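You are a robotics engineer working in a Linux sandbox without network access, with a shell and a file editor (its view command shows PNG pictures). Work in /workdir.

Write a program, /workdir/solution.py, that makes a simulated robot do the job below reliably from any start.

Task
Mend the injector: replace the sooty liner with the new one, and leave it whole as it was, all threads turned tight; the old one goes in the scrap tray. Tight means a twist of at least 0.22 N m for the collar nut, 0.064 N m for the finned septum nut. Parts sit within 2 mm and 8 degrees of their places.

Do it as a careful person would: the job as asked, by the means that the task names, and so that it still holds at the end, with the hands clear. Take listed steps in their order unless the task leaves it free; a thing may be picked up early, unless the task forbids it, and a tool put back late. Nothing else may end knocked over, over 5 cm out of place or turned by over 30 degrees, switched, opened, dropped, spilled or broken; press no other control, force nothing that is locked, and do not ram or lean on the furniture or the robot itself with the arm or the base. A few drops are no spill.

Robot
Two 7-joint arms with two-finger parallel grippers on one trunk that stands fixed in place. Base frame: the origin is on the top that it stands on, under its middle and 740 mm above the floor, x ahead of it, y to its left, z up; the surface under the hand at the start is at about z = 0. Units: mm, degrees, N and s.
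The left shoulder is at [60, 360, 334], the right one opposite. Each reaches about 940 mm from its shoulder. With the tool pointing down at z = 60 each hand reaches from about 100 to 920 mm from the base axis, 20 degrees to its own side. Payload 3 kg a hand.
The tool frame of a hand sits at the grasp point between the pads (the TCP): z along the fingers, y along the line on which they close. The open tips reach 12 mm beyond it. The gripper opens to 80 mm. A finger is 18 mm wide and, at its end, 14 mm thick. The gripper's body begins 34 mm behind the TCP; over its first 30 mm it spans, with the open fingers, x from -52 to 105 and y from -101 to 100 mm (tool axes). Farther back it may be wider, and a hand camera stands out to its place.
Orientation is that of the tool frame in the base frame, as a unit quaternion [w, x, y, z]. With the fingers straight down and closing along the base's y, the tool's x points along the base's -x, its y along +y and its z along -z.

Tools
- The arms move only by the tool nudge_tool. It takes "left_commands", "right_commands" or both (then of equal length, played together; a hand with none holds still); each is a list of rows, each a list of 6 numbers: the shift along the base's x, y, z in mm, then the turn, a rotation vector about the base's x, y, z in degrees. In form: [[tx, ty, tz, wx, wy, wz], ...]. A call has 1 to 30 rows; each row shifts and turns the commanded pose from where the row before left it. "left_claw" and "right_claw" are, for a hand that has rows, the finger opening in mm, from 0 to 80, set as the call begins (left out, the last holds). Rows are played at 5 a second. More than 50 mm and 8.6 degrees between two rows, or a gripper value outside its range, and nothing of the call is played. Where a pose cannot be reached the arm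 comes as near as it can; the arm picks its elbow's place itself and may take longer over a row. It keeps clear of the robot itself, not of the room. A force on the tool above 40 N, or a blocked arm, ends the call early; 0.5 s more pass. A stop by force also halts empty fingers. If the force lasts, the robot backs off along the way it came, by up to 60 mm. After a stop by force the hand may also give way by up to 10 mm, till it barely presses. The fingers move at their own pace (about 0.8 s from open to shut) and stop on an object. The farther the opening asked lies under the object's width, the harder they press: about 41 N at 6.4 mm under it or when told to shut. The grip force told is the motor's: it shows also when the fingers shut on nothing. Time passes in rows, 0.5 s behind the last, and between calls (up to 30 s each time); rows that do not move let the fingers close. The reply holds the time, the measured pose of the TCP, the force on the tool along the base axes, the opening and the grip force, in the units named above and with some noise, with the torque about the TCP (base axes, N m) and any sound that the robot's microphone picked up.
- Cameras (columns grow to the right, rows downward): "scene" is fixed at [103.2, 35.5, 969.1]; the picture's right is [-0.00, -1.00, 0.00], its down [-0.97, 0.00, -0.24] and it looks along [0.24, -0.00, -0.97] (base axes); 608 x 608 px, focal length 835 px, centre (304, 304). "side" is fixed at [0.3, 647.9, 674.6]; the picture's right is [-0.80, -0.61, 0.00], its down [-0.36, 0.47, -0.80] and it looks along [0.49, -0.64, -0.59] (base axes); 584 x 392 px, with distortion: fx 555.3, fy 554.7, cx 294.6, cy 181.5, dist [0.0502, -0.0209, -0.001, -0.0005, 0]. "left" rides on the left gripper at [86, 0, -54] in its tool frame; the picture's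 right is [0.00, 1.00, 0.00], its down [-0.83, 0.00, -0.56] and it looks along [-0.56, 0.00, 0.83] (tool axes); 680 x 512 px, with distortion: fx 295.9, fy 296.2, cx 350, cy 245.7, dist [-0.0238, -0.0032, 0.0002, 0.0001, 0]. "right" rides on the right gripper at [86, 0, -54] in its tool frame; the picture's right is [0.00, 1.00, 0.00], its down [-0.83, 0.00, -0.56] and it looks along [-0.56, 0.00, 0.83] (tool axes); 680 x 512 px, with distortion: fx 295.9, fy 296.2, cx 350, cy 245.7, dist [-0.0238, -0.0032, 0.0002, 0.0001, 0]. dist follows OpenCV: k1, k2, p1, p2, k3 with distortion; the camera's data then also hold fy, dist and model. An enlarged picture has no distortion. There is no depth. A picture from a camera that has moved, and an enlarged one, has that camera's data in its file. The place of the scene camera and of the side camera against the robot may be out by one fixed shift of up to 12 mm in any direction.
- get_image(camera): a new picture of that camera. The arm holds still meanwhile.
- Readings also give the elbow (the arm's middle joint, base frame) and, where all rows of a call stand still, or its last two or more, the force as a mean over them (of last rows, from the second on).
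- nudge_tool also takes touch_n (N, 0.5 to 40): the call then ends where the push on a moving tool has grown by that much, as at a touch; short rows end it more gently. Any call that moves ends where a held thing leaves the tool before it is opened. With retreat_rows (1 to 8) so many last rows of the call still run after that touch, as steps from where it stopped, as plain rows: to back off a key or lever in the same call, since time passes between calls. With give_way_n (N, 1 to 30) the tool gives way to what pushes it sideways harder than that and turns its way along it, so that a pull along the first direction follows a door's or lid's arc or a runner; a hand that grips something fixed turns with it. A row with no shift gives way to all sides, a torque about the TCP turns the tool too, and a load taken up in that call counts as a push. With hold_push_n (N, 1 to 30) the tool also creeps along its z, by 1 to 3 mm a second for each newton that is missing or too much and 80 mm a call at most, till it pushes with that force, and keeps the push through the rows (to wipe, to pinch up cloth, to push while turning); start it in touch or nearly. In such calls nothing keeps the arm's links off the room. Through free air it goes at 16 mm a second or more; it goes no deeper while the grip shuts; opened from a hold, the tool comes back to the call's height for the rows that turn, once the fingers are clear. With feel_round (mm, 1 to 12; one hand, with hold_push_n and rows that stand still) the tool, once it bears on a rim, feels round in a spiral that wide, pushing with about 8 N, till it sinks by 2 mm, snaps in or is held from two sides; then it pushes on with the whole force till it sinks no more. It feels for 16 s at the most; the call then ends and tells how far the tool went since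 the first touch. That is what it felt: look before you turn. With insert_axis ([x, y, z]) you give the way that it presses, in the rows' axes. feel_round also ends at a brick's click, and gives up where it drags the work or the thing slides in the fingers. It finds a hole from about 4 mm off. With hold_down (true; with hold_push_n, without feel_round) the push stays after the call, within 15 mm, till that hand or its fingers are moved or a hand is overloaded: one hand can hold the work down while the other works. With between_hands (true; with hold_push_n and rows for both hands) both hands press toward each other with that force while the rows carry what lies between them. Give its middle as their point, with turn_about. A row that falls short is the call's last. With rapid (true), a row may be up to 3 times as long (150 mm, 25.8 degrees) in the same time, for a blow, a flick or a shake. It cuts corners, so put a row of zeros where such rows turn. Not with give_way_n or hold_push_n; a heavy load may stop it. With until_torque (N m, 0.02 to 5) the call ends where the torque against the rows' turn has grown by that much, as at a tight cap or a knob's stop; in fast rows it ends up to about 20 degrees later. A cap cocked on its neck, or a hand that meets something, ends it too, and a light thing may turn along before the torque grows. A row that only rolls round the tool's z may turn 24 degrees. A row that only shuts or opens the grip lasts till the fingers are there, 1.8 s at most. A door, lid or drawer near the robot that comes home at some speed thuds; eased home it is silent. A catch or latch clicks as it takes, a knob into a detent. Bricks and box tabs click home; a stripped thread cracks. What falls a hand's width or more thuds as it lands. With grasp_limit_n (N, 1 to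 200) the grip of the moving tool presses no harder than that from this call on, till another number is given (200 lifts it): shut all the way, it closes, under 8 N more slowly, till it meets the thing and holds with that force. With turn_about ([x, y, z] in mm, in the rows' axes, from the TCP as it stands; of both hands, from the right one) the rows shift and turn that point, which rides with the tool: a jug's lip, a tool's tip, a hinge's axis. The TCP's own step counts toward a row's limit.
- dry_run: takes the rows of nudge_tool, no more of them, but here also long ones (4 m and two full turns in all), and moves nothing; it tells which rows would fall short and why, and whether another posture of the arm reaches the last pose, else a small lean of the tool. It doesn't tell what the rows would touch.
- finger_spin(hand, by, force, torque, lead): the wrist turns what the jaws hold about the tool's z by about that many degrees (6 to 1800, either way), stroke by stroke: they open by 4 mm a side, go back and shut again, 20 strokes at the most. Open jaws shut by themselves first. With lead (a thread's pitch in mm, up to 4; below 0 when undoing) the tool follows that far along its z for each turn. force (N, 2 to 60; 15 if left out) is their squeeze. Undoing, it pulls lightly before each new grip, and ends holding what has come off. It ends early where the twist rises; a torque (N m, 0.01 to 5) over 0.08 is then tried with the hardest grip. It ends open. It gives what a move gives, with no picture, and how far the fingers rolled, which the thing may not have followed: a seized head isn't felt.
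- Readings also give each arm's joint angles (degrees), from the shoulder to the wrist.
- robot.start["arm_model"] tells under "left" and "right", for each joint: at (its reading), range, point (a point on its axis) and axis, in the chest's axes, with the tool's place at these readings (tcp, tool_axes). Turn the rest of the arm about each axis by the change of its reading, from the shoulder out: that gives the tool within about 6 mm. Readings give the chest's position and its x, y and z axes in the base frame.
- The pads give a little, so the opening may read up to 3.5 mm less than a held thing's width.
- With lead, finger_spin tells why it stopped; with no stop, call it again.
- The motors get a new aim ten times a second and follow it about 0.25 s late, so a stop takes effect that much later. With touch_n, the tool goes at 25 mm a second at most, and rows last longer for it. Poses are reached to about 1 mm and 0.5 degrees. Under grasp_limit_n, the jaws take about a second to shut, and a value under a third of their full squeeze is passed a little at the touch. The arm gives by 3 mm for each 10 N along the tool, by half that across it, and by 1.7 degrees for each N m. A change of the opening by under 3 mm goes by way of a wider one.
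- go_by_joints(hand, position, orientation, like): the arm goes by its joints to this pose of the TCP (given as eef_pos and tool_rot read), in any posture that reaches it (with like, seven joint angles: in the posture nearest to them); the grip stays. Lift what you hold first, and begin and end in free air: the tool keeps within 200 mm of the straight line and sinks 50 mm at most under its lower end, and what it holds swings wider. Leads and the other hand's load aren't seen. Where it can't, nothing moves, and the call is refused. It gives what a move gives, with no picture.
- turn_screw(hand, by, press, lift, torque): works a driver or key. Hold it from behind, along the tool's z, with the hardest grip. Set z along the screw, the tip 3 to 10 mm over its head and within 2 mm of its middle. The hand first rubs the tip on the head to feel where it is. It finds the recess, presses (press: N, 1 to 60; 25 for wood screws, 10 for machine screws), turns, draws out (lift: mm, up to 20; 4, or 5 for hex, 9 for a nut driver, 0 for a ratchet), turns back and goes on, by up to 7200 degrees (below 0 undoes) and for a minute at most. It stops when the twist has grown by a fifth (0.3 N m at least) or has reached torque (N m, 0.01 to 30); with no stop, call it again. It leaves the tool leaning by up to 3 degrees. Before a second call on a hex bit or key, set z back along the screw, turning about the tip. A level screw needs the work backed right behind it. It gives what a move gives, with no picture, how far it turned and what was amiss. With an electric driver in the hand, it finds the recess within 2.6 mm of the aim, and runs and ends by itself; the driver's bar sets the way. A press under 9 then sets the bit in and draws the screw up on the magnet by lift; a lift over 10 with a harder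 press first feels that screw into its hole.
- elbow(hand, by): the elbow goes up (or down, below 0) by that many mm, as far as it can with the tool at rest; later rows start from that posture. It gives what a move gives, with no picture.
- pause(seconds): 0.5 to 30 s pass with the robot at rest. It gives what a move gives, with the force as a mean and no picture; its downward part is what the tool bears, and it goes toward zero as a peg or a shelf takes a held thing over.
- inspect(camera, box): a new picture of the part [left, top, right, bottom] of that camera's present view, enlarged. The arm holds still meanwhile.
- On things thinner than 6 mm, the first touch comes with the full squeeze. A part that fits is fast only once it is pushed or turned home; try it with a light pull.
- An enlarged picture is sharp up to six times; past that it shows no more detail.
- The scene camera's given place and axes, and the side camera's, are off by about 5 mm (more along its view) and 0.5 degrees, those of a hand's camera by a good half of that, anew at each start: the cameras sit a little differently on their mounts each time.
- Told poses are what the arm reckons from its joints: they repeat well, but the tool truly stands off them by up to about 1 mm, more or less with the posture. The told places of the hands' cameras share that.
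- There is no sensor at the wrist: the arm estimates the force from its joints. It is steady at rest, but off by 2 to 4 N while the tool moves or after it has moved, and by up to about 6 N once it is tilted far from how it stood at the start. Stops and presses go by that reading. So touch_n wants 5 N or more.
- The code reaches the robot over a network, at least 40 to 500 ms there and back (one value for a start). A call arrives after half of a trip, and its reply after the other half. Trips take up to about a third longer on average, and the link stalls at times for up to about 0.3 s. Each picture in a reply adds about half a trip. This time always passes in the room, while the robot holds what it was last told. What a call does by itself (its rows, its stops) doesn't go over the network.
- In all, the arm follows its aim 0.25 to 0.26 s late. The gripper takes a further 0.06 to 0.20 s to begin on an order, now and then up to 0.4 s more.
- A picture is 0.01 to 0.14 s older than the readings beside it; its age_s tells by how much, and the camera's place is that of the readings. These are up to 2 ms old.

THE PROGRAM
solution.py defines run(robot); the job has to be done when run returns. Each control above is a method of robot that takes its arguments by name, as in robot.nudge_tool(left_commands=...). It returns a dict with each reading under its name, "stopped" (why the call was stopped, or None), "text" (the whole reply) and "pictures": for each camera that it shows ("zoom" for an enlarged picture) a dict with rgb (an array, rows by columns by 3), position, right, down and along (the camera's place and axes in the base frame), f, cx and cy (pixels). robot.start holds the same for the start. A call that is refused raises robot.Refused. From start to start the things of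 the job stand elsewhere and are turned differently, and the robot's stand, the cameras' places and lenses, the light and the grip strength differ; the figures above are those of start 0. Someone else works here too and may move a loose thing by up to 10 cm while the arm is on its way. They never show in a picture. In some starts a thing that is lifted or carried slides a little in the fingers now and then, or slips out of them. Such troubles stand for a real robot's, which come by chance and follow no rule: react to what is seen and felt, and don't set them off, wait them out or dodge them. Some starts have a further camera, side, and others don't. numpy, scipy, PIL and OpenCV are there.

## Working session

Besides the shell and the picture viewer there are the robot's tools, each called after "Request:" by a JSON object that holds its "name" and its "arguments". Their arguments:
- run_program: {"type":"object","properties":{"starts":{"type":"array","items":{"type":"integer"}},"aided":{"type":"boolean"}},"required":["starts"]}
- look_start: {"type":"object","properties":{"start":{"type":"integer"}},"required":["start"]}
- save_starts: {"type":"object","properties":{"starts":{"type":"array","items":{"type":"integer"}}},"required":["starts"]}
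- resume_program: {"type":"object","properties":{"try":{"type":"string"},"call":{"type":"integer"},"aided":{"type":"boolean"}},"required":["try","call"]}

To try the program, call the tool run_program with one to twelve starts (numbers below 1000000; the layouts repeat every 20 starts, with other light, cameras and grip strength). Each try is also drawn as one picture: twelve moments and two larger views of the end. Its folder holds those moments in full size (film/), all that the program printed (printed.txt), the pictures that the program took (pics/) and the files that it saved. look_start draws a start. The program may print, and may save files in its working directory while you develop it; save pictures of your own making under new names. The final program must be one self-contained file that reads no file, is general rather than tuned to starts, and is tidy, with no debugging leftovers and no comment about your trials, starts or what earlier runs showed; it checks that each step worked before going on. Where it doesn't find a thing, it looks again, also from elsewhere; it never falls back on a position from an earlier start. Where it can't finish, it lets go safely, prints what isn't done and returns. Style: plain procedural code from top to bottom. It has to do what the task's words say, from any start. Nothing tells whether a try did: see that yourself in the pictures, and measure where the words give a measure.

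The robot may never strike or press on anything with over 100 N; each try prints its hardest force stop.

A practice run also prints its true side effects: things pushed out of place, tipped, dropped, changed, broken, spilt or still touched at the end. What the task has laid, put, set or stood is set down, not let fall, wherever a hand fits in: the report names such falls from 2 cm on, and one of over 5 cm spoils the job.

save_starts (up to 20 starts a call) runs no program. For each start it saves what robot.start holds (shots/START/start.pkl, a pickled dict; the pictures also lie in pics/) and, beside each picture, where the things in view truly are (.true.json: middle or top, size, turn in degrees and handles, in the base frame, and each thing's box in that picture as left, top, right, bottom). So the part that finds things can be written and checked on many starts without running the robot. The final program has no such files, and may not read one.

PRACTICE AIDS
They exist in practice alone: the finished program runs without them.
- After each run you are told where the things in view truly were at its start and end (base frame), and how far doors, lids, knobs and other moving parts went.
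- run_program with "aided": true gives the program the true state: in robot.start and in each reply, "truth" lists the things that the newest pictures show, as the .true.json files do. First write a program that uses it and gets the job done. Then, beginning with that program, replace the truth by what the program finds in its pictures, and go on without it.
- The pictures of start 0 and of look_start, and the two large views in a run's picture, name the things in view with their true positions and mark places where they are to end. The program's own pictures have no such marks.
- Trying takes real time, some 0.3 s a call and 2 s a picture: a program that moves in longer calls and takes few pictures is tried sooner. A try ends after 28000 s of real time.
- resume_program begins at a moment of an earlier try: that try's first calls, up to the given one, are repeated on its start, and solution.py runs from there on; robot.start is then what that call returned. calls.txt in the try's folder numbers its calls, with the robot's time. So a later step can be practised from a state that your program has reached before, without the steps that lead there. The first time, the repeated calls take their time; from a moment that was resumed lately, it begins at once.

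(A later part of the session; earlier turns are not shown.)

```bash
cd /workdir; cat src/2_vision.py src/3_find.py
```

```text
# ---------------------------------------------------------------- reading pictures

def make_view(picture):
    """A picture as tints (log red/green, log blue/green, log green) with its camera's geometry."""
    logs = np.log(cv2.GaussianBlur(picture["rgb"].astype(np.float32), (0, 0), 1.0) + 4)
    return {"tint": np.dstack([logs[..., 0] - logs[..., 1], logs[..., 2] - logs[..., 1], logs[..., 1]]),
            "position": np.array(picture["position"], float),
            "axes": np.array([picture["right"], picture["down"], picture["along"]], float),
            "f": picture["f"],
            "centre": np.array([picture["cx"], picture["cy"]]) - 0.5}


def to_pixels(view, points):
    local = (points - view["position"]) @ view["axes"].T
    return view["centre"] + view["f"] * local[..., :2] / np.maximum(local[..., 2:], 1.0)


def to_plane(view, pixel, height):
    """The x, y where a pixel's ray meets a level plane."""
    ray = np.append((pixel - view["centre"]) / view["f"], 1.0) @ view["axes"]
    return (view["position"] + ray * (height - view["position"][2]) / min(ray[2], -1e-3))[:2]


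def tints_at(view, points):
    """The tints seen at a two-dimensional array of points; NaN outside the picture."""
    pixels = to_pixels(view, points).astype(np.float32)
    return cv2.remap(view["tint"], pixels[..., 0], pixels[..., 1], cv2.INTER_LINEAR, borderValue=(np.nan,) * 3)


def square(half, step):
    """Offsets x, y of a square grid."""
    count = int(half / step)
    line = np.arange(-count, count + 1) * float(step)
    return np.dstack(np.meshgrid(line, line))


def level(places, height):
    return np.concatenate([places, np.full(places.shape[:-1] + (1,), float(height))], axis=-1)


def mat_tint(view):
    """The tint of the bench mat, which is the greenest large surface in front of the robot."""
    tints = tints_at(view, level(MAP_PLACES, 0))
    in_front = np.all(abs(MAP_PLACES - [250, 0]) <= [150, 300], axis=-1)
    tints = tints[(in_front | state["bare"]) & np.isfinite(tints[..., 0])]
    low, high = np.percentile(tints[:, 0], [10, 45])
    return np.median(tints[(tints[:, 0] >= low) & (tints[:, 0] <= high)], axis=0)


def coloured(tints, colour):
    red, blue, tolerance, lightness = (COLOURS[colour] + (np.inf,))[:4]
    return (np.hypot(tints[..., 0] - red, tints[..., 1] - blue) < tolerance) & (tints[..., 2] < lightness)


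def best_match(image, kernel, allowed):
    """The highest response of a kernel among the allowed cells, and that cell."""
    response = cv2.filter2D(image.astype(np.float32), -1, kernel.astype(np.float32), borderType=cv2.BORDER_CONSTANT)
    response[~allowed] = -np.inf
    cell = np.unravel_index(np.argmax(response), response.shape)
    return response[cell], cell


def match_plate(view, name, near, reach, step, angles):
    height, colour = PLATES[name][2:4]
    places = square(reach + 110, step) + near
    tints = tints_at(view, level(places, height))
    image = coloured(tints, colour).astype(float) - coloured(tints, "mat")
    allowed = np.linalg.norm(places - near, axis=-1) <= reach
    for foot in FEET:
        allowed &= np.linalg.norm(places - foot, axis=-1) > 110
    offsets = square(110, step)
    best = (-np.inf, near, 0.0)
    for angle in angles:
        beyond = beyond_plate(offsets, name, angle)
        inside = np.clip(-beyond / step + 0.5, 0, 1) * (beyond > -30)
        around = np.clip(beyond / step + 0.5, 0, 1) * (beyond < 14)
        score, cell = best_match(image, (inside / inside.sum() - around / around.sum()) / 2, allowed)
        if score > best[0]:
            best = (score, places[cell], float(angle))
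    return best


def find_plate(view, name, near, reach):
    """The middle and the heading of the long side of a rectangular plate on the mat, or None."""
    score, middle, angle = match_plate(view, name, near, reach, 4, range(0, 180, 6))
    if score < PLATES[name][4]:
        return None
    return match_plate(view, name, middle, 8, 1, angle + np.arange(-6, 7))[1:]


def find_patch(view, mask, near, height, reach, areas):
    """The place of the patch in a mask that has a fitting area (mm2) and lies nearest, or None."""
    count, _, stats, middles = cv2.connectedComponentsWithStats(mask.astype(np.uint8))
    found = None
    for index in range(1, count):
        place = to_plane(view, middles[index], height)
        depth = (np.append(place, height) - view["position"]) @ view["axes"][2]
        area = stats[index, cv2.CC_STAT_AREA] * (depth / view["f"]) ** 2
        if areas[0] < area < areas[1] and np.linalg.norm(place - near) < reach:
            found, reach = place, np.linalg.norm(place - near)
    return found


def fit_dark_circle(view, middle, height, radius):
    """Fit the rim of a dark disc; returns its middle, or None if the rim isn't that circle."""
    spokes = np.array([direction(angle) for angle in range(0, 360, 6)])
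    play = min(0.5 * radius, 3.0)
    radii = np.linspace(radius - play, radius + play, 61)
    for _ in range(2):
        light = np.exp(tints_at(view, level(middle + spokes[:, None] * radii[:, None], height))[..., 2] / 2)
        slope = np.nan_to_num(ndimage.gaussian_filter1d(light, 3, axis=1, order=1, mode="nearest"))
        rim = radii[np.argmax(slope, axis=1)]
        fit = least_squares(lambda p: spokes @ p[:2] + p[2] - rim, [0, 0, radius], loss="cauchy", f_scale=play / 10)
        middle = middle + fit.x[:2]
    if np.mean(abs(fit.fun) < play / 4) < 0.6 or abs(fit.x[2] - radius) > 0.7 * play:
        return None
    return middle


def find_opening(view, name, near, height, reach):
    """The middle of a round dark opening, told from others by the rings that surround it, or None."""
    radius, rings, least = OPENINGS[name]
    step = max(radius / 6, reach / 150)
    places = square(reach + rings[-1][1], step) + near
    tints = tints_at(view, level(places, height))
    image = coloured(tints, "green") if name == "nut" else np.nan_to_num(np.clip(tints[..., 2], -2.2, 0.3))
    distance = np.linalg.norm(square(rings[-1][1], step), axis=-1)
    kernel = np.zeros(distance.shape)
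    for inner, outer, weight in rings:
        ring = (distance >= inner) & (distance <= outer)
        kernel += weight * ring / ring.sum()
    score, cell = best_match(image, kernel, np.linalg.norm(places - near, axis=-1) <= reach)
    return fit_dark_circle(view, places[cell], height, radius) if score > least else None


def find_band(view, near, top, reach):
    """The axis of an upright new liner, told by its blue band, whose near side is what shows."""
    red, blue = view["tint"][..., 0], view["tint"][..., 1]
    place = find_patch(view, (blue - red > 0.8) & (red < 0), near, top - BAND_DEPTH, reach, (6, 80))
    if place is None:
        return None
    return place + np.pi / 8 * LINER_WIDTH * direction(angle_of(place - view["position"][:2]))


def find_rod(view, near, reach, height):
    """The contrast, middle and heading of what looks most like a liner lying at that height."""
    places = square(reach + 50, 1) + near
    tints = np.nan_to_num(tints_at(view, level(places, height)))
    image = (tints @ [1, 0.5, -0.1]).astype(np.float32)
    offsets, best = square(42, 1), (-np.inf, near, 0.0)
    for angle in range(0, 180, 3):
        along, across = abs(offsets @ direction(angle)), offsets @ direction(angle + 90)
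        strips = [np.clip(2.5 - abs(across - shift), 0, 1) * (along < LINER_LENGTH / 2) for shift in (0, -7, 7)]
        rod, left, right = (cv2.filter2D(image, -1, (strip / strip.sum()).astype(np.float32)) for strip in strips)
        contrast = np.where(np.linalg.norm(places - near, axis=-1) <= reach, rod - np.maximum(left, right), -np.inf)
        cell = np.unravel_index(np.argmax(contrast), contrast.shape)
        if contrast[cell] > best[0]:
            best = (contrast[cell], places[cell], float(angle))
    return best


def guard_shows(view, axis):
    """Whether the guard's black rim stands round the injector's axis."""
    towards = angle_of(view["position"][:2] - axis)
    rim = np.array([[axis + 22 * direction(towards + angle) for angle in range(-60, 61, 5)]])
    return np.mean(coloured(tints_at(view, level(rim, GUARD_TOP)), "black")) > 0.7


def outline_contrast(view, pose, gap):
    """How much lighter it is a gap outside than a gap inside the outline of a lying guard (x, y, z, heading of its top)."""
    along, across = np.append(direction(pose[3]), 0), np.append(direction(pose[3] + 90), 0)
    ring = np.array([direction(angle) for angle in range(0, 360, 6)]) @ [across, [0, 0, 1]]
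    points = np.concatenate([pose[:3] + way * along + radius * ring for way, radius in GUARD_PROFILE])
    corners = cv2.convexHull(to_pixels(view, points).astype(np.float32))[:, 0]
    corners = np.vstack([corners, corners[0]])
    ways = np.append(0, np.cumsum(np.linalg.norm(np.diff(corners, axis=0), axis=1)))
    edge = np.array([np.interp(np.arange(300) / 300 * ways[-1], ways, corners[:, axis]) for axis in (1, 0)])
    outward = (np.roll(edge, 1, axis=1) - np.roll(edge, -1, axis=1))[::-1] * [[1], [-1]]
    outward *= gap * view["f"] / np.linalg.norm(pose[:3] - view["position"]) / np.linalg.norm(outward, axis=0)
    outside, inside = (ndimage.map_coordinates(view["tint"][..., 2], edge + side * outward, order=1, mode="nearest")
                       for side in (1, -1))
    return np.mean(np.tanh((outside - inside) / 0.3))


def fit_lying_guard(view, pose, gaps):
    """Bring a lying guard's outline onto the picture, ever more finely; returns its contrast and its pose."""
    for gap in gaps:
        fit = minimize(lambda guess: (guess[2] / 25 - 1) ** 2 - outline_contrast(view, guess, gap), pose, method="Nelder-Mead",
                       options={"initial_simplex": pose + gap * np.eye(5, 4, -1), "xatol": 0.03, "fatol": 1e-4})
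        pose = fit.x
    return -fit.fun, pose


def hanging_tip(view):
    """How far to the left of and below the hand the held glass liner's end shows; None unless mat lies behind it."""
    step = 0.15
    y, z = np.meshgrid(np.arange(-14, 14, step), np.arange(45, 112, step))
    upright = pointing(heading(), 0)
    tints = tints_at(view, position() + np.dstack([0 * y, y, z]) @ upright.as_matrix().T)
    eye = upright.inv().apply(view["position"] - position())
    stretch = (LINER_LENGTH - eye[2]) / eye[0]
    across, along = np.moveaxis(square(12, step), -1, 0)
    beyond = np.hypot(across, np.maximum(along, 0) / stretch) - LINER_WIDTH / 2
    inside, around = (beyond < 0) & (beyond > -1.5), (beyond > 0) & (beyond < 1.5)
    weight = np.where(along > 0, 2.5, 1.0)
    kernel = inside * weight / (inside * weight).sum() - around * weight / (around * weight).sum()
    score, cell = best_match(np.nan_to_num(tints[..., 2] + 1.5 * tints[..., 0]), kernel, (abs(y) < 6) & (abs(z - 78) < 20))
    gap = np.hypot(y - y[cell], np.maximum(z - z[cell], 0) / stretch)
    behind = (gap > 4.2) & (gap < 6.5) & (z > z[cell] - 12)
    if score < 0.08 or np.mean(coloured(tints, "mat")[behind]) < 0.9:
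        return None
    return y[cell], z[cell]


# ---------------------------------------------------------------- looking and planning

def look(point=None, half=30, camera=None):
    """A new view from a camera (the working hand's if none is named): whole, or enlarged round a point."""
    camera = camera or state["hand"]
    size, focus, centre = state["lenses"][camera]
    corner, span = np.zeros(2), size
    if point is not None:
        offset, axes = state["mounts"][camera]
        local = axes @ (attitude().inv().apply(point - position()) - offset)
        span = size * np.clip(2 * half * focus / local[2] / size[1], 1 / 6, 1)
        corner = np.clip(centre + focus * local[:2] / local[2] - span / 2, 0, size - span)
    box = [int(value) for value in np.append(corner, corner + span)]
    view = make_view(call("inspect", camera=camera, box=box)["pictures"]["zoom"])
    if camera not in state["mats"]:
        state["mats"][camera] = mat_tint(view)
    view["tint"] -= state["mats"][camera]
    if camera in state["mount errors"]:
        shift, turn = state["mount errors"][camera]
        view["position"] += attitude().apply(shift)
        view["axes"] = Rotation.from_rotvec(attitude().apply(turn), degrees=True).apply(view["axes"])
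    return view


def calibrate(place, height):
    """Find how the hand's camera truly sits, by sighting the septum nut's hole from all round."""
    yaw, rays = bearing(place), []
    for above, ahead, offsets in ((85, 25, (0, 110, -70)), (28, 0, (-70, 20, 110))):
        for offset in offsets:
            if offset == offsets[0]:
                travel(place + ahead * direction(yaw), height + above, yaw + offset)
            else:
                roll(offset - wrap(heading() - yaw))
            view = look(np.append(place, height))
            hole = find_opening(view, "nut", place, height, 20)
            if hole is not None:
                rays.append((view["position"], np.append(hole, height) - view["position"], attitude()))
    roll(wrap(yaw - heading()))
    if len(rays) < 4:
        raise RuntimeError("the septum nut doesn't show well enough")

    def misses(guess):
        gaps = [guess[:3] / 4, guess[3:6] / 0.35, [(guess[8] - height) / 0.7]]
        for origin, ray, rotation in rays:
            ray = Rotation.from_rotvec(rotation.apply(guess[3:6]), degrees=True).apply(ray / np.linalg.norm(ray))
            gaps.append(np.cross(guess[6:] - origin - rotation.apply(guess[:3]), ray) / 0.15)
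        return np.concatenate(gaps)

    guess = least_squares(misses, np.r_[np.zeros(6), place, height], loss="soft_l1", f_scale=2).x
    state["mount errors"][state["hand"]] = (guess[:3], guess[3:6])


def wide_views():
    """Views of the whole bench, from one viewpoint after another."""
    viewpoints = [("scene", None), ("scene", "rest"), ("side", None), ("right", (330, -130)), ("right", (330, 130))]
    for camera, vantage in viewpoints:
        if camera not in state["lenses"]:
            continue
        if vantage == "rest":
            rest("left")
            rest("right")
        elif vantage is not None:
            travel(np.array(vantage, float), 380, 0)
        yield look(camera=camera)


def survey(names):
    """Find plates anywhere on the bench."""
    missing = list(names)
    for view in wide_views():
        for name in list(missing):
            found = find_plate(view, name, MAP_MIDDLE, 450)
            if found is not None:
                state["plates"][name] = found
                missing.remove(name)
        note_bench(view)
        if not missing:
            return
    raise RuntimeError("can't find the " + " and the ".join(missing))


def sight(name):
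    """Find a plate afresh, from where the hand is or else from farther off; whether it still lay where it was known."""
    place, view = state["plates"][name][0], look()
    note_bench(view)
    found = find_plate(view, name, place, 150)
    if found is None:
        rest(state["hand"])
        survey([name])
        return False
    state["plates"][name] = found
    return np.linalg.norm(found[0] - place) < 25


def visit(name, height, ahead=30):
    """Hover over a plate, wherever it now is. Returns its middle, or None if the held thing slipped out."""
    for _ in range(TRIES):
        place = state["plates"][name][0]
        if not travel(place + ahead * direction(bearing(place)), height, bearing(place)):
            return None
        if sight(name):
            return state["plates"][name][0]
    raise RuntimeError("can't find the " + name)


def pinpoint(name, near, height, reach=15):
    """Find an opening or the new liner's band close up; against glare, try from other sides. None if it isn't there."""
    yaw, hover = heading(), position()[2]
    for offset in (0, 40, -40):
        if offset and move(near + 30 * direction(yaw + offset), hover, pointing(yaw + offset)) == "slip":
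            return None
        view = look(np.append(near, height), reach + (35 if name == "guard" else 15))
        found = find_band(view, near, height, reach) if name == "band" else find_opening(view, name, near, height, reach)
        if found is not None:
            return found
    return None


def note_bench(view):
    """Add to the map where a view shows bare mat, and where a white sheet."""
    tints = tints_at(view, level(MAP_PLACES, 0))
    state["bare"] |= coloured(tints, "mat")
    state["white"] |= coloured(tints, "grey") & (tints[..., 2] > 0.3)


def distances(place):
    """How far each cell of the map is from a place."""
    return np.linalg.norm(MAP_PLACES - place, axis=-1)


def furniture():
    """The map's cells that hold something other than mat and the things of the job."""
    taken = ~ndimage.binary_opening(ndimage.binary_closing(state["bare"]), iterations=2)
    for place in state["first seen"]:
        taken &= distances(place) > 100
    return taken


def skyline(parked):
    """How high things may stand over each cell of the map: the leaflet leans back, boxes rise at once.
    The robot's own feet are left out, as the arm keeps clear of them by itself."""
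    taken = furniture() & (np.min([distances(foot) for foot in FEET], axis=0) > 170)
    sheet = ndimage.maximum_filter(ndimage.uniform_filter(state["white"].astype(float), 13) > 0.4, 19)
    leaning = 2 * MAP_STEP * np.cumsum(taken & sheet, axis=1)
    upright = 100 + MAP_STEP * ndimage.distance_transform_edt(taken)
    heights = ndimage.maximum_filter(np.minimum(np.where(sheet, leaning, upright) * taken, 270), (11, 5))
    injector = state["plates"]["injector"][0]
    injector_top = (NUT_TOP, LINER_TOP, NECK_TOP)[len(parked)]
    posts = [(injector, 17, injector_top), (injector, 35, GUARD_FOOT), (state["plates"]["stand"][0], 12, state["stand top"])]
    posts += [(place, PARTS[name][0] / 2, PARTS[name][1]) for name, (place, _) in parked.items()]
    for place, radius, top in posts:
        heights = np.maximum(heights, top * (distances(place) < radius + 22))
    return heights


def headroom(pose, heights):
    """How far the hand's body stays above what stands on the bench."""
    points = pose[0] + pose[1].apply(HAND_BODY)
    cells = np.clip(np.rint((points[:, :2] - MAP_PLACES[0, 0]) / MAP_STEP), 0, len(heights) - 1).astype(int)
    return np.min(points[:, 2] - heights[cells[:, 1], cells[:, 0]])


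def wrist_room(pose):
    """How far the wrist is from its shoulder; the arm can't fold up beyond a point."""
    return np.linalg.norm(pose[0] - pose[1].apply([0, 0, WRIST]) - np.append(SHOULDERS[state["hand"]], SHOULDER_HEIGHT))


def best_path(paths, heights, margin):
    """The index of the first path (a list of poses) in reach that leaves the hand that margin, else of the least cramped."""
    rooms = [min(min(headroom(pose, heights) - margin, wrist_room(pose) - 315, 0) for pose in path) for path in paths]
    return next((index for index in np.argsort(-np.array(rooms), kind="stable")[:25] if in_reach(paths[index])), None)


def beyond_plate(offsets, name, angle):
    """How far points, given from a plate's middle, lie outside its outline."""
    length, width = PLATES[name][:2]
    return np.maximum(abs(offsets @ direction(angle)) - length / 2, abs(offsets @ direction(angle + 90)) - width / 2)


def parking_spots(name, parked, margin):
    """Bare places for the guard or the head, each with a heading that leaves the hand that margin; the best first."""
    injector, stand, tray = (state["plates"][plate][0] for plate in ("injector", "stand", "tray"))
    share = np.clip((MAP_PLACES - stand) @ (injector - stand) / np.sum((injector - stand) ** 2), 0, 1)
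    gaps = [MAP_STEP * ndimage.distance_transform_edt(~furniture()) - 42,
            distances(stand + share[..., None] * (injector - stand)) - 65,
            distances(FEET[2]) - 150, distances(SHOULDERS["right"]) - 290, distances(SHOULDERS["left"]) - 230]
    gaps += [beyond_plate(MAP_PLACES - place, plate, angle) - 42 for plate, (place, angle) in state["plates"].items()]
    gaps += [distances(place) - 90 for place, _ in parked.values()]
    gap = np.min(gaps, axis=0)
    cost = distances(injector) - 4 * np.minimum(gap, 20)
    for place, wanted, weight in ((tray, 180, 2), (SHOULDERS["right"], 380, 1), (SHOULDERS["left"], 330, 1), (FEET[2], 220, 2)):
        cost += weight * np.maximum(wanted - distances(place), 0)
    free = gap[::2, ::2] > 0
    heights, (_, top, depth, _) = skyline(parked), PARTS[name]
    for place in MAP_PLACES[::2, ::2][free][np.argsort(cost[::2, ::2][free])]:
        for yaw in bearing(place) + np.array([0, -25, 25, -50, 50, 75]):
            if headroom((np.append(place, top - depth), pointing(yaw, 0)), heights) > margin:
                yield place, yaw
                break
```

```bash
cd /workdir; cat src/4_job.py
```

```text
# ---------------------------------------------------------------- handling the parts

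def take(place, height, yaw, width, force):
    """Come down round a thing and grip it; whether the fingers hold it."""
    opening = min(width + 20, 80)
    travel(place, position()[2], yaw, claw=opening)
    if lower(place, [height + 6, height + 2, height], yaw) is None:
        grip(force)
        if holding(width):
            return True
    release(opening)
    return False


def lift(height, width):
    """Lift the held thing straight up; whether it is still held."""
    return rise(height, 15) != "slip" and holding(width)


def set_down(place, height, yaw, width, top):
    """Set the held thing down on the bench and draw the hand up off its top; False if it slipped out on the way.
    A thing may cling to a pad, so the fingers feel whether it has come along."""
    if not travel(place, position()[2], yaw) or move(place, height + 35, pointing(yaw), pace=20) == "slip":
        return False
    for _ in range(TRIES):
        if lower(place, [height - 6], yaw) == "slip" or not holding(width):
            return False
        release(min(width + 25, 80))
        rise(top + FINGERTIP + 7)
        play([STILL], claw=width - 10, grasp_limit_n=10)
        if not holding(width):
            return True
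    raise RuntimeError("a part clings to the fingers")


def others(name):
    """What waits on the bench besides this part."""
    return {other: spot for other, spot in state["parked"].items() if other != name}


def choose_spot(name):
    """A bare place within reach on which to stand the guard or the head, and the hand's heading there.
    The guard has to leave room for the head."""
    _, top, depth, _ = PARTS[name]
    for margin in (10, 2):
        refused = []
        for place, yaw in parking_spots(name, others(name), margin):
            if len(refused) < 15 and all(np.linalg.norm(place - other) > 30 for other in refused):
                room_left = name == "head" or next(parking_spots("head", {name: (place, yaw)}, margin), None) is not None
                nearer = place - 15 * direction(bearing(place))
                poses = [(np.append(nearer, NUT_TOP + 76), pointing(yaw)), (np.append(place, top - depth), pointing(yaw))]
                if room_left and in_reach(poses):
                    return place, yaw
                refused.append(place)
    raise RuntimeError("no free spot for the " + name)


def choose_approach(place, height, hover, yaw, heights):
    """A heading near the given one and a tilt at which the hand gets down to an upright thing; no tilt where that can be."""
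    for tilt in (0, -12, 15, -22, 28):
        for offset in (0, 25, -25, 50, -50, -75, 75, 110, 145):
            poses = [(np.append(place + 8 * direction(angle), z), pointing(yaw + offset, tilt))
                     for z in (hover, height) for angle in (0, 90, 180)]
            if headroom((np.append(place, height), poses[0][1]), heights) > 0 and in_reach(poses):
                return yaw + offset, tilt
    raise RuntimeError("the hand can't get at a part")


def park(name, place, yaw):
    """Stand the held guard or head on the bench; False if it slipped out on the way."""
    width, top, depth, _ = PARTS[name]
    if not set_down(place, top - depth, yaw, width, top):
        return False
    state["parked"][name] = (position()[:2], yaw)
    rise(top + 60)
    return True


def find_parked(name):
    """The axis of the guard or the head, if it stands on the bench near where it was left; else None."""
    near, yaw = state["parked"][name]
    top = PARTS[name][1]
    travel(near + 20 * direction(yaw), 165, yaw, claw=80)
    for offset in (0, 110, -70):
        if offset:
            face(bearing(near), offset)
        view = look()
        if name == "guard":
            place = find_opening(view, "guard", near, top, 130)
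        else:
            place = find_patch(view, coloured(view["tint"], "green"), near, top - 5, 130, (350, 1500))
        if place is not None:
            travel(place + 20 * direction(yaw), top + 65 if np.linalg.norm(place - near) < 10 else 165, yaw)
            place = pinpoint("guard" if name == "guard" else "nut", place, top)
        if place is not None:
            return place
    return None


def fetch(name, hover):
    """Pick the guard or the head up from the bench; whether it is held with the hand upright."""
    width, top, depth, force = PARTS[name]
    place = find_parked(name) if name in state["parked"] else None
    if place is None and name == "guard" and recover_guard():
        place = find_parked(name)
    if place is None:
        return False
    old_yaw = state["parked"][name][1]
    yaw, tilt = choose_approach(place, top - depth, position()[2], old_yaw, skyline(others(name)))
    state["parked"][name] = (place, yaw)
    state["grips"][name] = (state["grips"][name][0] + yaw - old_yaw, state["grips"][name][1])
    spot, state["tilt"] = choose_spot(name) if tilt else None, tilt
    held = take(place, top - depth, yaw, width, force) and lift(hover, width)
    if held and tilt:
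        park(name, *spot)
    state["tilt"] = 0
    return held and not tilt


def fitting_heading(name, axis):
    """The heading at which the held part goes back as it came off, also if it or the injector has been turned since."""
    yaw, plate_angle = state["grips"][name]
    turned = wrap(state["plates"]["injector"][1] - plate_angle, 180)
    return bearing(axis) + wrap(yaw + (turned if abs(turned) > 2 else 0) - bearing(axis), 180)


def enter(place, yaw, entry, depth):
    """Lower the held part past the height where it meets its mate, pecking round if it lands on the rim."""
    pecks = [(0, 0)] + [(radius, angle) for radius in (1.1, 2.2) for angle in (0, 180, 90, 270, 45, 225, 135, 315)]
    for radius, angle in pecks:
        heights = [entry + 7, entry + 3, entry - depth] if radius == 0 else [position()[2] - 1, entry - depth]
        outcome = lower(place + radius * direction(yaw + angle), heights, yaw)
        if outcome != "touch":
            return outcome is None
        if rise(position()[2] + 4) == "slip":
            return False
    return False


def press_down(height, force, pace=4):
    """Push straight down until the force is felt, at most to the height; whether it was felt."""
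    return play(split(np.array([0, 0, height - position()[2], 0, 0, 0]), pace), touch_n=force) == "touch"


def find_nut(hover=NUT_TOP + 60):
    """The injector's axis, from the hole in the septum nut; None if the nut isn't up there."""
    middle = visit("injector", hover, ahead=45 if hover > 200 else 30)
    return None if middle is None else pinpoint("nut", middle, NUT_TOP)


def feel_nut(axis, yaw):
    """Lower the open hand over the head until its palm rests on the septum nut; the hand's height there."""
    travel(axis, NUT_TOP + 22, yaw, claw=48)
    if lower(axis, [NUT_TOP - 18, NUT_TOP - 25, NUT_TOP - 39], yaw) != "touch" or position()[2] > NUT_TOP - 25:
        raise RuntimeError("the head isn't where it should be")
    return position()[2]


def face(yaw, offset):
    """Roll the hand to a heading counted from yaw, by the way that the wrist has room for."""
    roll(offset - 45 - wrap(heading() - yaw - 45))


def stroke(yaw, begin, end, force, width, push=0.0):
    """Grip a nut at one heading, counted from yaw, and turn it to another. The fingers slide on it where it resists
    with more than their friction, so the grip's force sets the twist."""
    face(yaw, begin)
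    grip(force)
    if not holding(width):
        release(48)
        raise RuntimeError("the fingers miss the nut")
    roll(end - begin, [[0, 0, -push, 0, 0, 0]] if push else [], may_jam=True)
    release(42)
    if push:
        play([[0, 0, push, 0, 0, 0]])


def spun_tight(yaw, angle, force, torque, pitch):
    """Let the wrist run a nut down by that angle at the most; whether its twist rose to the torque."""
    face(yaw, 20)
    reply = call("finger_spin", hand=state["hand"], by=angle, force=force, torque=torque, lead=pitch)
    return "rose to the torque" in reply["text"]


def leave_head(yaw):
    face(yaw, 0)
    rise(NUT_TOP + 25)


# ---------------------------------------------------------------- getting a fallen guard back

def examine_guard(near):
    """The pose (x, y, z, heading of its top) of the guard that lies under the hand, seen from three sides; or None."""
    pose, poses, votes = None, [], 0.0
    for offset in (110, 0, -70):
        face(bearing(near), offset)
        view = look(np.append(near, 25), 75)
        found = find_plate(view, "guard", near, 30)
        if found is None:
            continue
        contrast, fitted = fit_lying_guard(view, np.r_[found[0], 25, found[1]], (4, 1.5, 0.5))
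        if contrast > 0.4:
            pose = fitted if pose is None else pose
            fitted[3] = pose[3] + wrap(fitted[3] - pose[3], 180)
            poses.append(fitted)
            votes += sum(sign * fit_lying_guard(view, fitted + [0, 0, 0, turn], (1, 0.3))[0] for sign, turn in ((1, 0), (-1, 180)))
    face(bearing(near), 0)
    return np.median(poses, axis=0) + [0, 0, 0, 0 if votes > 0 else 180] if poses else None


def way_down(place, height, yaw, tilt):
    """The poses by which the hand comes down on a place."""
    return [(np.append(place, z), pointing(yaw, lean)) for z, lean in ((CARRY_HEIGHT, 0), (CARRY_HEIGHT, tilt), (height, tilt))]


def guard_grips(pose):
    """Ways to grip a lying guard (place, height, heading, tilt, width): across it or by its ends.
    The first, near its top and with the top toward the camera, is the one by which it can be stood up."""
    width, length, _, _ = PARTS["guard"]
    middle, height, top_way = pose[:2], pose[2], pose[3]
    grips = [(middle + 23 * direction(top_way), height + 4, top_way + 180, -10, width)]
    for tilt in (0, 25, -15, 45):
        grips += [(middle + shift * direction(top_way), height + 4, top_way + turn, tilt, width)
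                  for turn in (0, 180) for shift in (0, 25, -25)]
        grips += [(middle, height + 22, top_way + turn, tilt, length) for turn in (90, -90)]
    return grips


def spread_spots():
    """Free places for the guard that lie well apart, the best first."""
    spots = []
    for place, _ in parking_spots("guard", {}, 2):
        if len(spots) < 12 and all(np.linalg.norm(place - other) > 40 for other in spots):
            spots.append(place)
    return spots


def right_guard(pose):
    """Stand the lying guard up or, where the hand has no room for that, lay it down in the open.
    Returns its new place, or None."""
    width, length, _, force = PARTS["guard"]
    state["bare"] |= distances(pose[:2]) < 45
    heights, grips = skyline({}), guard_grips(pose)
    chosen = best_path([way_down(*grip_pose[:4]) for grip_pose in grips], heights, 3)
    if chosen is None:
        return None
    place, height, yaw, tilt, span = grips[chosen]
    ends, paths = [], []
    for spot in spread_spots():
        for new_yaw in bearing(spot) + np.array([0, 30, -30, 60, -60, 90, -90, 120, 150, 180]):
            if chosen == 0:
                ends.append((spot, spot - 15 * direction(new_yaw), length - 9, new_yaw, tilt + 75, length))
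                paths.append(way_down(*ends[-1][1:5]))
            else:
                new_pose = np.r_[spot, width / 2, new_yaw + 180]
                new_grips = guard_grips(new_pose)
                ends.append((spot, *new_grips[chosen][:4], width))
                paths.append(way_down(*ends[-1][1:5]) + way_down(*new_grips[0][:4]))
    best = best_path(paths, heights, 8)
    if best is None:
        return None
    spot, new_place, new_height, new_yaw, new_tilt, top = ends[best]
    travel(place, CARRY_HEIGHT, yaw)
    state["tilt"] = tilt
    done = take(place, height, yaw, span, force) and lift(CARRY_HEIGHT, span)
    state["tilt"] = 0
    done = done and travel(new_place, CARRY_HEIGHT, new_yaw)
    state["tilt"] = new_tilt
    done = done and set_down(new_place, new_height, new_yaw, span, top)
    state["tilt"] = 0
    rise(CARRY_HEIGHT)
    move(position()[:2], CARRY_HEIGHT, pointing(heading()), claw=80)
    return spot if done else None


def stand_guard_up(near):
    """Deal with what may be the guard near a place; whether it now stands on the bench."""
    for _ in range(TRIES):
        if near is None or not in_reach([(np.append(near, CARRY_HEIGHT), pointing(bearing(near)))]):
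            return False
        travel(near, CARRY_HEIGHT, bearing(near), claw=80)
        view = look()
        note_bench(view)
        place = find_opening(view, "guard", near, PARTS["guard"][1], 70)
        if place is not None:
            state["parked"]["guard"] = (place, bearing(place))
            return True
        found = find_plate(view, "guard", near, 100)
        pose = None if found is None else examine_guard(found[0])
        near = None if pose is None else right_guard(pose)
    return False


def recover_guard():
    """Search the whole bench for the guard and stand it up, with the left hand if the right can't; whether it stands."""
    rise(max(position()[2], CARRY_HEIGHT))
    for view in wide_views():
        found = find_plate(view, "guard", MAP_MIDDLE, 600)
        if found is None:
            continue
        if stand_guard_up(found[0]):
            return True
        rest("right")
        state["hand"] = "left"
        stands = stand_guard_up(found[0])
        rest("left")
        state["hand"] = "right"
        if stands:
            state["parked"]["guard"] = (state["parked"]["guard"][0], bearing(state["parked"]["guard"][0]))
            return True
    return False


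# ---------------------------------------------------------------- the steps of the job

def get_ready():
    survey(["injector", "stand", "tray"])
    afar = state["plates"]["injector"][0]
    rest("left")
    rise(max(position()[2], 340), 45)
    axis = find_nut(NUT_TOP + 85)
    if axis is None:
        raise RuntimeError("can't find the septum nut")
    calibrate(axis, NUT_TOP)
    if np.linalg.norm(axis - afar) < 35:
        for layer in ("bare", "white"):
            state[layer] = np.roll(state[layer], np.rint((axis - afar) / MAP_STEP).astype(int), axis=(1, 0))
        for name in ("stand", "tray"):
            place, angle = state["plates"][name]
            state["plates"][name] = (place + axis - afar, angle)
    state["first seen"] = [afar] + [place for place, _ in state["plates"].values()]


def take_guard_off():
    width, _, depth, force = PARTS["guard"]
    for _ in range(TRIES):
        axis = find_nut()
        if axis is None:
            continue
        state["grips"]["guard"] = (bearing(axis), state["plates"]["injector"][1])
        spot = choose_spot("guard")
        if guard_shows(look(), axis):
            held = take(axis, GUARD_TOP - depth, bearing(axis), width, force) and lift(NUT_TOP + 76, width)
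        else:
            held = fetch("guard", NUT_TOP + 76)
        if held and park("guard", *spot):
            return
        release(80)
    raise RuntimeError("the guard doesn't come off")


def take_head_off():
    width, _, depth, force = PARTS["head"]
    strokes = 6
    for _ in range(TRIES + 1):
        axis = find_nut()
        if axis is None:
            raise RuntimeError("can't find the head on the injector")
        yaw = bearing(axis)
        if strokes:
            state.setdefault("seated height", feel_nut(axis, yaw))
            rise(position()[2] + 1.6)
            stroke(yaw, -70, -30, 45, COLLAR_WIDTH)
            for _ in range(strokes):
                stroke(yaw, -72, 166, 16, COLLAR_WIDTH)
            leave_head(yaw)
            strokes = 0
            continue
        state["grips"]["head"] = (yaw, state["plates"]["injector"][1])
        spot = choose_spot("head")
        if take(axis, NUT_TOP - depth, yaw, width, force):
            if play([[0, 0, 2, 0, 0, 0]] * 4, touch_n=7) == "touch":
                strokes = 3
            elif lift(NUT_TOP + 38, width) and park("head", *spot):
                return
        release(60)
    raise RuntimeError("the head doesn't come off")


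def laying_moves(tray, angle):
    """Poses that set the held liner's end on the tray's floor and let it swing down between the fingers."""
    paths = []
    for askew in (0, 20, -20, 40, -40, 180, 160, -160):
        yaw = bearing(tray) + wrap(angle - bearing(tray), 180) + askew
        yaw = bearing(tray) + 30 + wrap(yaw - bearing(tray) - 30)
        if not -115 < yaw - bearing(tray) < 175:
            continue
        end = np.append(tray - 36 * direction(yaw), TRAY_FLOOR + 2)
        for first_tilt, last_tilt in ((30, 5), (30, 30), (40, 40)):
            leans, tilts = np.radians(np.linspace(first_tilt, 66, 9)), np.linspace(first_tilt, last_tilt, 9)
            poses = [(end + (LINER_LENGTH - 1) * np.append(np.sin(lean) * direction(yaw), np.cos(lean)), pointing(yaw, tilt))
                     for lean, tilt in zip(leans, tilts)]
            paths.append([(poses[0][0] + [0, 0, above], poses[0][1]) for above in (110, 16)] + poses)
    best = best_path(paths, skyline(state["parked"]), 10)
    if best is None:
        raise RuntimeError("the hand can't reach into the tray")
    return paths[best]


def lay_in_tray():
    """Lay the held liner down in the tray; False if it slipped out before."""
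    state["tilt"] = 30
    arrived = visit("tray", position()[2], ahead=40) is not None
    state["tilt"] = 0
    if not arrived:
        return False
    poses = laying_moves(*state["plates"]["tray"])
    for point, rotation in poses[:2]:
        if move(point[:2], point[2], rotation, pace=25) == "slip":
            return False
    play([row for step in steps_through(poses[2:]) for row in split(step, 5)], grasp_limit_n=4, touch_n=15)
    release(18)
    rise(position()[2] + 20)
    move(poses[0][0][:2], poses[0][0][2], poses[0][1])
    return True


def in_tray():
    tray, angle = state["plates"]["tray"]
    contrast, place, _ = find_rod(look(), tray, 50, TRAY_FLOOR + 3)
    return contrast > 0.18 and beyond_plate(place - tray, "tray", angle) < -5


def scrap_old_liner():
    for _ in range(TRIES):
        middle = visit("injector", NUT_TOP + 35)
        view = look(np.append(middle, LINER_TOP))
        axis = find_patch(view, coloured(view["tint"], "orange"), middle, LINER_TOP - 1, 15, (15, 90))
        if axis is None:
            raise RuntimeError("can't find the sooty liner")
        if take(axis, LINER_TOP - 1, bearing(axis), LINER_WIDTH, 14) and lift(NECK_TOP + 105, LINER_WIDTH) and lay_in_tray():
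            if not in_tray():
                raise RuntimeError("the sooty liner doesn't show in the tray")
            return
        release(30)
    raise RuntimeError("the sooty liner doesn't come out")


def fetch_new_liner():
    """Draw the new liner out of its stand; whether it is held."""
    hover, injector = STAND_LINER_TOP + 45, state["plates"]["injector"][0]
    for _ in range(TRIES):
        stand = state["plates"]["stand"][0]
        travel(injector + 0.4 * (stand - injector), NUT_TOP + 25, bearing(stand), claw=26)
        yaw, state["tilt"] = choose_approach(stand, STAND_LINER_TOP - 3, hover + 8, bearing(stand), skyline(state["parked"]))
        move(stand, hover, pointing(yaw))
        if sight("stand"):
            break
    axis = pinpoint("band", state["plates"]["stand"][0], STAND_LINER_TOP, 20)
    if axis is None:
        raise RuntimeError("can't find the new liner in its stand")
    if not (take(axis, STAND_LINER_TOP - 1, yaw, LINER_WIDTH, 16) and lift(hover + 5, LINER_WIDTH)):
        return False
    return move((axis + injector) / 2, NECK_TOP + 105, pointing(bearing(injector)), pace=20) != "slip"


def liner_in_hand():
    """How far behind, to the left of and below the hand the held liner's end hangs; None if that can't be seen."""
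    view = look(position() - [0, 0, 35], 48)
    tip = hanging_tip(view)
    red, blue = view["tint"][..., 0], view["tint"][..., 1]
    rows, columns = np.nonzero(ndimage.binary_opening((blue - red > 0.8) & (red < 0), iterations=3))
    middle = abs(columns - to_pixels(view, position())[0]) < 40
    if tip is None or middle.sum() < 200:
        return None
    band = np.append(to_plane(view, np.array([columns[middle].mean(), rows[middle].mean()]), 0), 0)
    eye, band = pointing(heading(), 0).inv().apply([view["position"] - position(), band - position()])
    band_slope, tip_slope = (band[2] - eye[2]) / (eye[0] - band[0]), (tip[1] - eye[2]) / eye[0]
    depth = eye[2] + band_slope * (eye[0] - np.pi / 8 * LINER_WIDTH) + LINER_LENGTH - BAND_DEPTH
    return np.array([(tip[1] - depth) / tip_slope, tip[0], depth])


def put_liner_in():
    """Lower the held liner into the injector's bore and let it go there."""
    middle = visit("injector", NECK_TOP + 105)
    if middle is None:
        return
    tip = None
    for yaw in bearing(middle) + np.array([0, -40, 40, -80, 80]):
        if yaw != bearing(middle) and not travel(middle + 30 * direction(yaw), NECK_TOP + 105, yaw):
            return
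        tip = liner_in_hand()
        if tip is not None:
            break
    if tip is None:
        tip = np.array([0, 0, LINER_LENGTH - 1])
    axis = pinpoint("bore", middle, NECK_TOP)
    if not holding(LINER_WIDTH):
        return
    if axis is None:
        raise RuntimeError("can't find the injector's bore")
    place = axis - pointing(yaw, 0).apply(tip)[:2]
    if travel(place, position()[2], yaw) and enter(place, yaw, NECK_TOP + tip[2], 8):
        lower(axis, [LINER_TOP - LINER_LENGTH + tip[2] - 4], yaw, 7)
    elif holding(LINER_WIDTH):
        raise RuntimeError("the new liner doesn't go into the bore")


def fit_new_liner():
    for _ in range(TRIES):
        if fetch_new_liner():
            put_liner_in()
        release(24)
        state["tilt"] = 0
        middle = visit("injector", NUT_TOP + 35)
        if find_band(look(np.append(middle, LINER_TOP)), middle, LINER_TOP, 8) is not None:
            state["stand top"] = STAND_TOP
            return
    raise RuntimeError("the new liner isn't in the injector")


def put_head_on():
    """Lower the held head over the liner onto the neck and let it go there."""
    depth = PARTS["head"][2]
    middle = visit("injector", NUT_TOP + 50)
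    axis = None if middle is None else pinpoint("band", middle, LINER_TOP)
    if not holding(PARTS["head"][0]):
        return
    if axis is None:
        raise RuntimeError("can't find the liner in the injector")
    yaw = fitting_heading("head", axis)
    if travel(axis, position()[2], yaw) and enter(axis, yaw, NUT_TOP - depth + 20, 13):
        press_down(NUT_TOP - depth - 4, 7)
    elif holding(PARTS["head"][0]):
        raise RuntimeError("the head doesn't go onto the neck")


def fit_head():
    for _ in range(TRIES):
        if fetch("head", NUT_TOP + 50):
            put_head_on()
        release(55)
        axis = find_nut()
        if axis is not None:
            break
    else:
        raise RuntimeError("the head isn't on the injector")
    del state["parked"]["head"]
    state["axis"] = axis
    seat_keys(axis, bearing(axis))


def seat_keys(axis, yaw):
    """Turn the head until its keys sit in the neck's slots and bear on their ends, then back to the slots' middle."""
    for _ in range(TRIES):
        proud = feel_nut(axis, yaw) - state["seated height"]
        rise(NUT_TOP - PARTS["head"][2] + proud)
        sweep = 200 if proud > 1.5 else 30
        face(yaw, sweep - 50 if proud > 1.5 else 20)
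        grip(12)
        roll(-sweep, [[0, 0, -2, 0, 0, 0]] if proud > 1.5 else [])
        roll(KEY_PLAY)
        release(48)
        if proud <= 1.5:
            return
        leave_head(yaw)
    raise RuntimeError("the head's keys don't find their slots")


def tighten_collar():
    """Start the collar on its thread with light strokes, run it down to its seat, and give it a last firm twist."""
    axis, yaw, level_height = state["axis"], bearing(state["axis"]), state["seated height"] + 2.6
    for pushes in ((1, 1, 0, 0), (1.5,), (1.5,), ()):
        lower(axis, [level_height + 6, level_height + 0.5], yaw)
        for push in pushes:
            stroke(yaw, 160, -70, 12, COLLAR_WIDTH, push)
        if spun_tight(yaw, 540, 26, 1.25 * COLLAR_TWIST, 1.3):
            stroke(yaw, 20, -5, 30, COLLAR_WIDTH)
            return
        face(yaw, 0)
    leave_head(yaw)
    raise RuntimeError("the collar nut doesn't get tight")


def tighten_septum_nut():
    width, _, depth, _ = PARTS["head"]
    yaw = bearing(state["axis"])
    rise(NUT_TOP - depth)
    tight = spun_tight(yaw, 720, 8, 1.25 * SEPTUM_TWIST, 1.0)
    stroke(yaw, 20, -10, 13, width)
    leave_head(yaw)
    if not tight:
        raise RuntimeError("the septum nut doesn't get tight")


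def put_guard_on():
    """Lower the held guard over the head, push it home and let it go."""
    width, top, depth, _ = PARTS["guard"]
    axis = find_nut(NUT_TOP + 85)
    if not holding(width):
        return
    if axis is None:
        raise RuntimeError("can't find the septum nut")
    yaw = fitting_heading("guard", axis)
    if travel(axis, position()[2], yaw) and enter(axis, yaw, NUT_TOP + top - depth, 10):
        press_down(GUARD_TOP - depth - 6, 14)
    elif holding(width):
        raise RuntimeError("the guard doesn't go over the head")


def fit_guard():
    for _ in range(TRIES):
        if fetch("guard", NUT_TOP + 85):
            put_guard_on()
        release(80)
        axis = find_nut()
        if axis is not None and guard_shows(look(), axis):
            break
    else:
        raise RuntimeError("the guard isn't on the injector")
    del state["parked"]["guard"]
    yaw = bearing(axis)
    travel(axis, NUT_TOP + 22, yaw, claw=38)
    lower(axis, [GUARD_TOP + FINGERTIP + 3], yaw)
    press_down(GUARD_TOP + FINGERTIP - 8, 16, pace=1.5)
    if abs(position()[2] - FINGERTIP - GUARD_TOP) > 2:
        raise RuntimeError("the guard doesn't snap home")


def let_go():
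    """Set down whatever the hand holds, gently and where it is, and open the hand."""
    if reading("gripper_force") > 1.5 and reading("opening") > 2:
        press_down(FINGERTIP + 5, 6)
    release(min(reading("opening") + 15, 80))


def begin(robot):
    state.clear()
    state.update({"robot": robot, "reading": robot.start, "lenses": {}, "mounts": {}, "mount errors": {}, "mats": {},
                  "plates": {}, "parked": {}, "grips": {}, "tilt": 0, "stand top": STAND_LINER_TOP,
                  "bare": np.zeros(MAP_PLACES.shape[:2], bool), "white": np.zeros(MAP_PLACES.shape[:2], bool)})
    for camera, picture in robot.start["pictures"].items():
        state["lenses"][camera] = (np.array(picture["rgb"].shape[1::-1]), picture["f"], np.array([picture["cx"], picture["cy"]]))
    for hand in ("left", "right"):
        state["hand"], picture = hand, robot.start["pictures"][hand]
        into_tool = attitude().inv()
        state["mounts"][hand] = (into_tool.apply(np.array(picture["position"]) - position()),
                                 into_tool.apply([picture["right"], picture["down"], picture["along"]]))


def job():
    return [("find the things", get_ready), ("take the guard off", take_guard_off), ("take the head off", take_head_off),
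            ("scrap the sooty liner", scrap_old_liner), ("fit the new liner", fit_new_liner), ("fit the head", fit_head),
            ("tighten the collar nut", tighten_collar), ("tighten the septum nut", tighten_septum_nut),
            ("fit the guard", fit_guard)]


def run(robot):
    begin(robot)
    steps = job()
    try:
        while steps:
            steps[0][1]()
            steps.pop(0)
    except (RuntimeError, robot.Refused) as trouble:
        print("Stopped: %s. Not done: %s." % (trouble, ", ".join(name for name, _ in steps)))
        let_go()
    else:
        print("The injector is mended.")
    rise(260)
```

```bash
cd /workdir; ls dev; cat dev/b.sh dev/r.py dev/lg.sh; ls; ls runs 2>/dev/null | tail -40
```

```text
b.sh
e1.py
e2.py
e3.py
e4.py
e5.py
e6.py
e7.py
e8.py
lg.sh
lib.py
mk.sh
pic.py
r.py
s1.py
s2.py
sheet.py
t1.py
t2.py
t3.py
t4.py
t5.py
t6.py
t7.py
t8.py
trace.py
ty.py
vz.py
x1.py
x2.py
x3.py
x4.py
x5.py
#!/bin/sh
# b.sh [extra files]: traced build;  b.sh final: the plain program
cd /workdir
if [ "$1" = final ]; then cat src/*.py > solution.py; else cat src/*.py "$@" dev/trace.py > solution.py; fi
python3 -m py_compile solution.py && python3 -m pyflakes solution.py 2>/dev/null | head
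#!/usr/bin/env python3
# r.py RUN CALL STEP [extra.py]: build a traced program that resumes RUN after CALL with its saved state.
# STEP = python list expression of functions to run, or a step name to go on from
import sys,pickle,base64,os,zlib,glob
run,n,step=sys.argv[1],int(sys.argv[2]),sys.argv[3]
f=f'/workdir/runs/{run}/states.pkl'
b=pickle.load(open(f,'rb'))[n] if os.path.exists(f) else pickle.dumps({'hand':'right'})
src=''.join(open(f).read() for f in sorted(glob.glob('/workdir/src/*.py')))+''.join('\n'+open(f).read() for f in sys.argv[4:])
src+=f'''
import pickle,base64,zlib
_N0={n}
def begin(robot):
    state.clear(); state.update(pickle.loads(zlib.decompress(base64.b64decode({base64.b64encode(zlib.compress(b))!r}))))
    for k in ('bare','white'):
        if k in state: state[k]=np.unpackbits(state[k])[:181*181].reshape(181,181).astype(bool)
    state.update(robot=robot,reading=robot.start); state.setdefault('tilt',0); state.setdefault('stand top',86.5 if 'axis' not in state else 42)
    if 'grips' not in state and 'guard yaw' in state: state['grips']={{'guard':(state['guard yaw']+state['plates']['injector'][1],state['plates']['injector'][1]),'head':state.get('head yaw')}}
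    state.setdefault('grips',{{}})
    if 'right_eef_pos' not in robot.start: state['reading']=robot.pause(seconds=0.5)
_job=job
def job():
    step={step!r}
    if step.startswith('['): return [(str(i),f) for i,f in enumerate(eval(step))]
    J=_job(); return J[[f for _,f in J].index(globals()[step]):]
'''+open('/workdir/dev/trace.py').read()
open('/workdir/solution.py','w').write(src); compile(src,'s','exec'); print('resume',run,n)
#!/bin/sh
# lg.sh run from_pattern [to_pattern]: compact log
sed -n "/$2/,/${3:-ZZZZ}/p" /workdir/runs/$1/log.txt | sed -e 's/ j=\[[^]]*\]//' -e 's/STOP:row \([0-9]*\) (right hand): the force on the tool changed.*/TOUCH row \1/' -e "s/'grasp_limit_n'/g/; s/'touch_n'/t/; s/'claw'/c/; s/, /,/g; s/ r \[/ [/" | cut -c1-${W:-190}
__pycache__
dev
pics
runs
shots
solution.py
src
src_v1
src_v2
start0
019_start204
019_start206
019_start210
019_start211
019_start212
019_start213
019_start214
019_start215
019_start216
019_start217
019_start218
020_start216
021_start300
021_start301
021_start302
021_start303
021_start304
021_start305
021_start307
021_start308
021_start309
021_start312
021_start314
021_start319
022_start400
022_start401
022_start402
022_start403
022_start405
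022_start407
022_start408
022_start409
022_start411
022_start413
022_start416
022_start419
023_start400
024_start400
025_start400
026_start403
```

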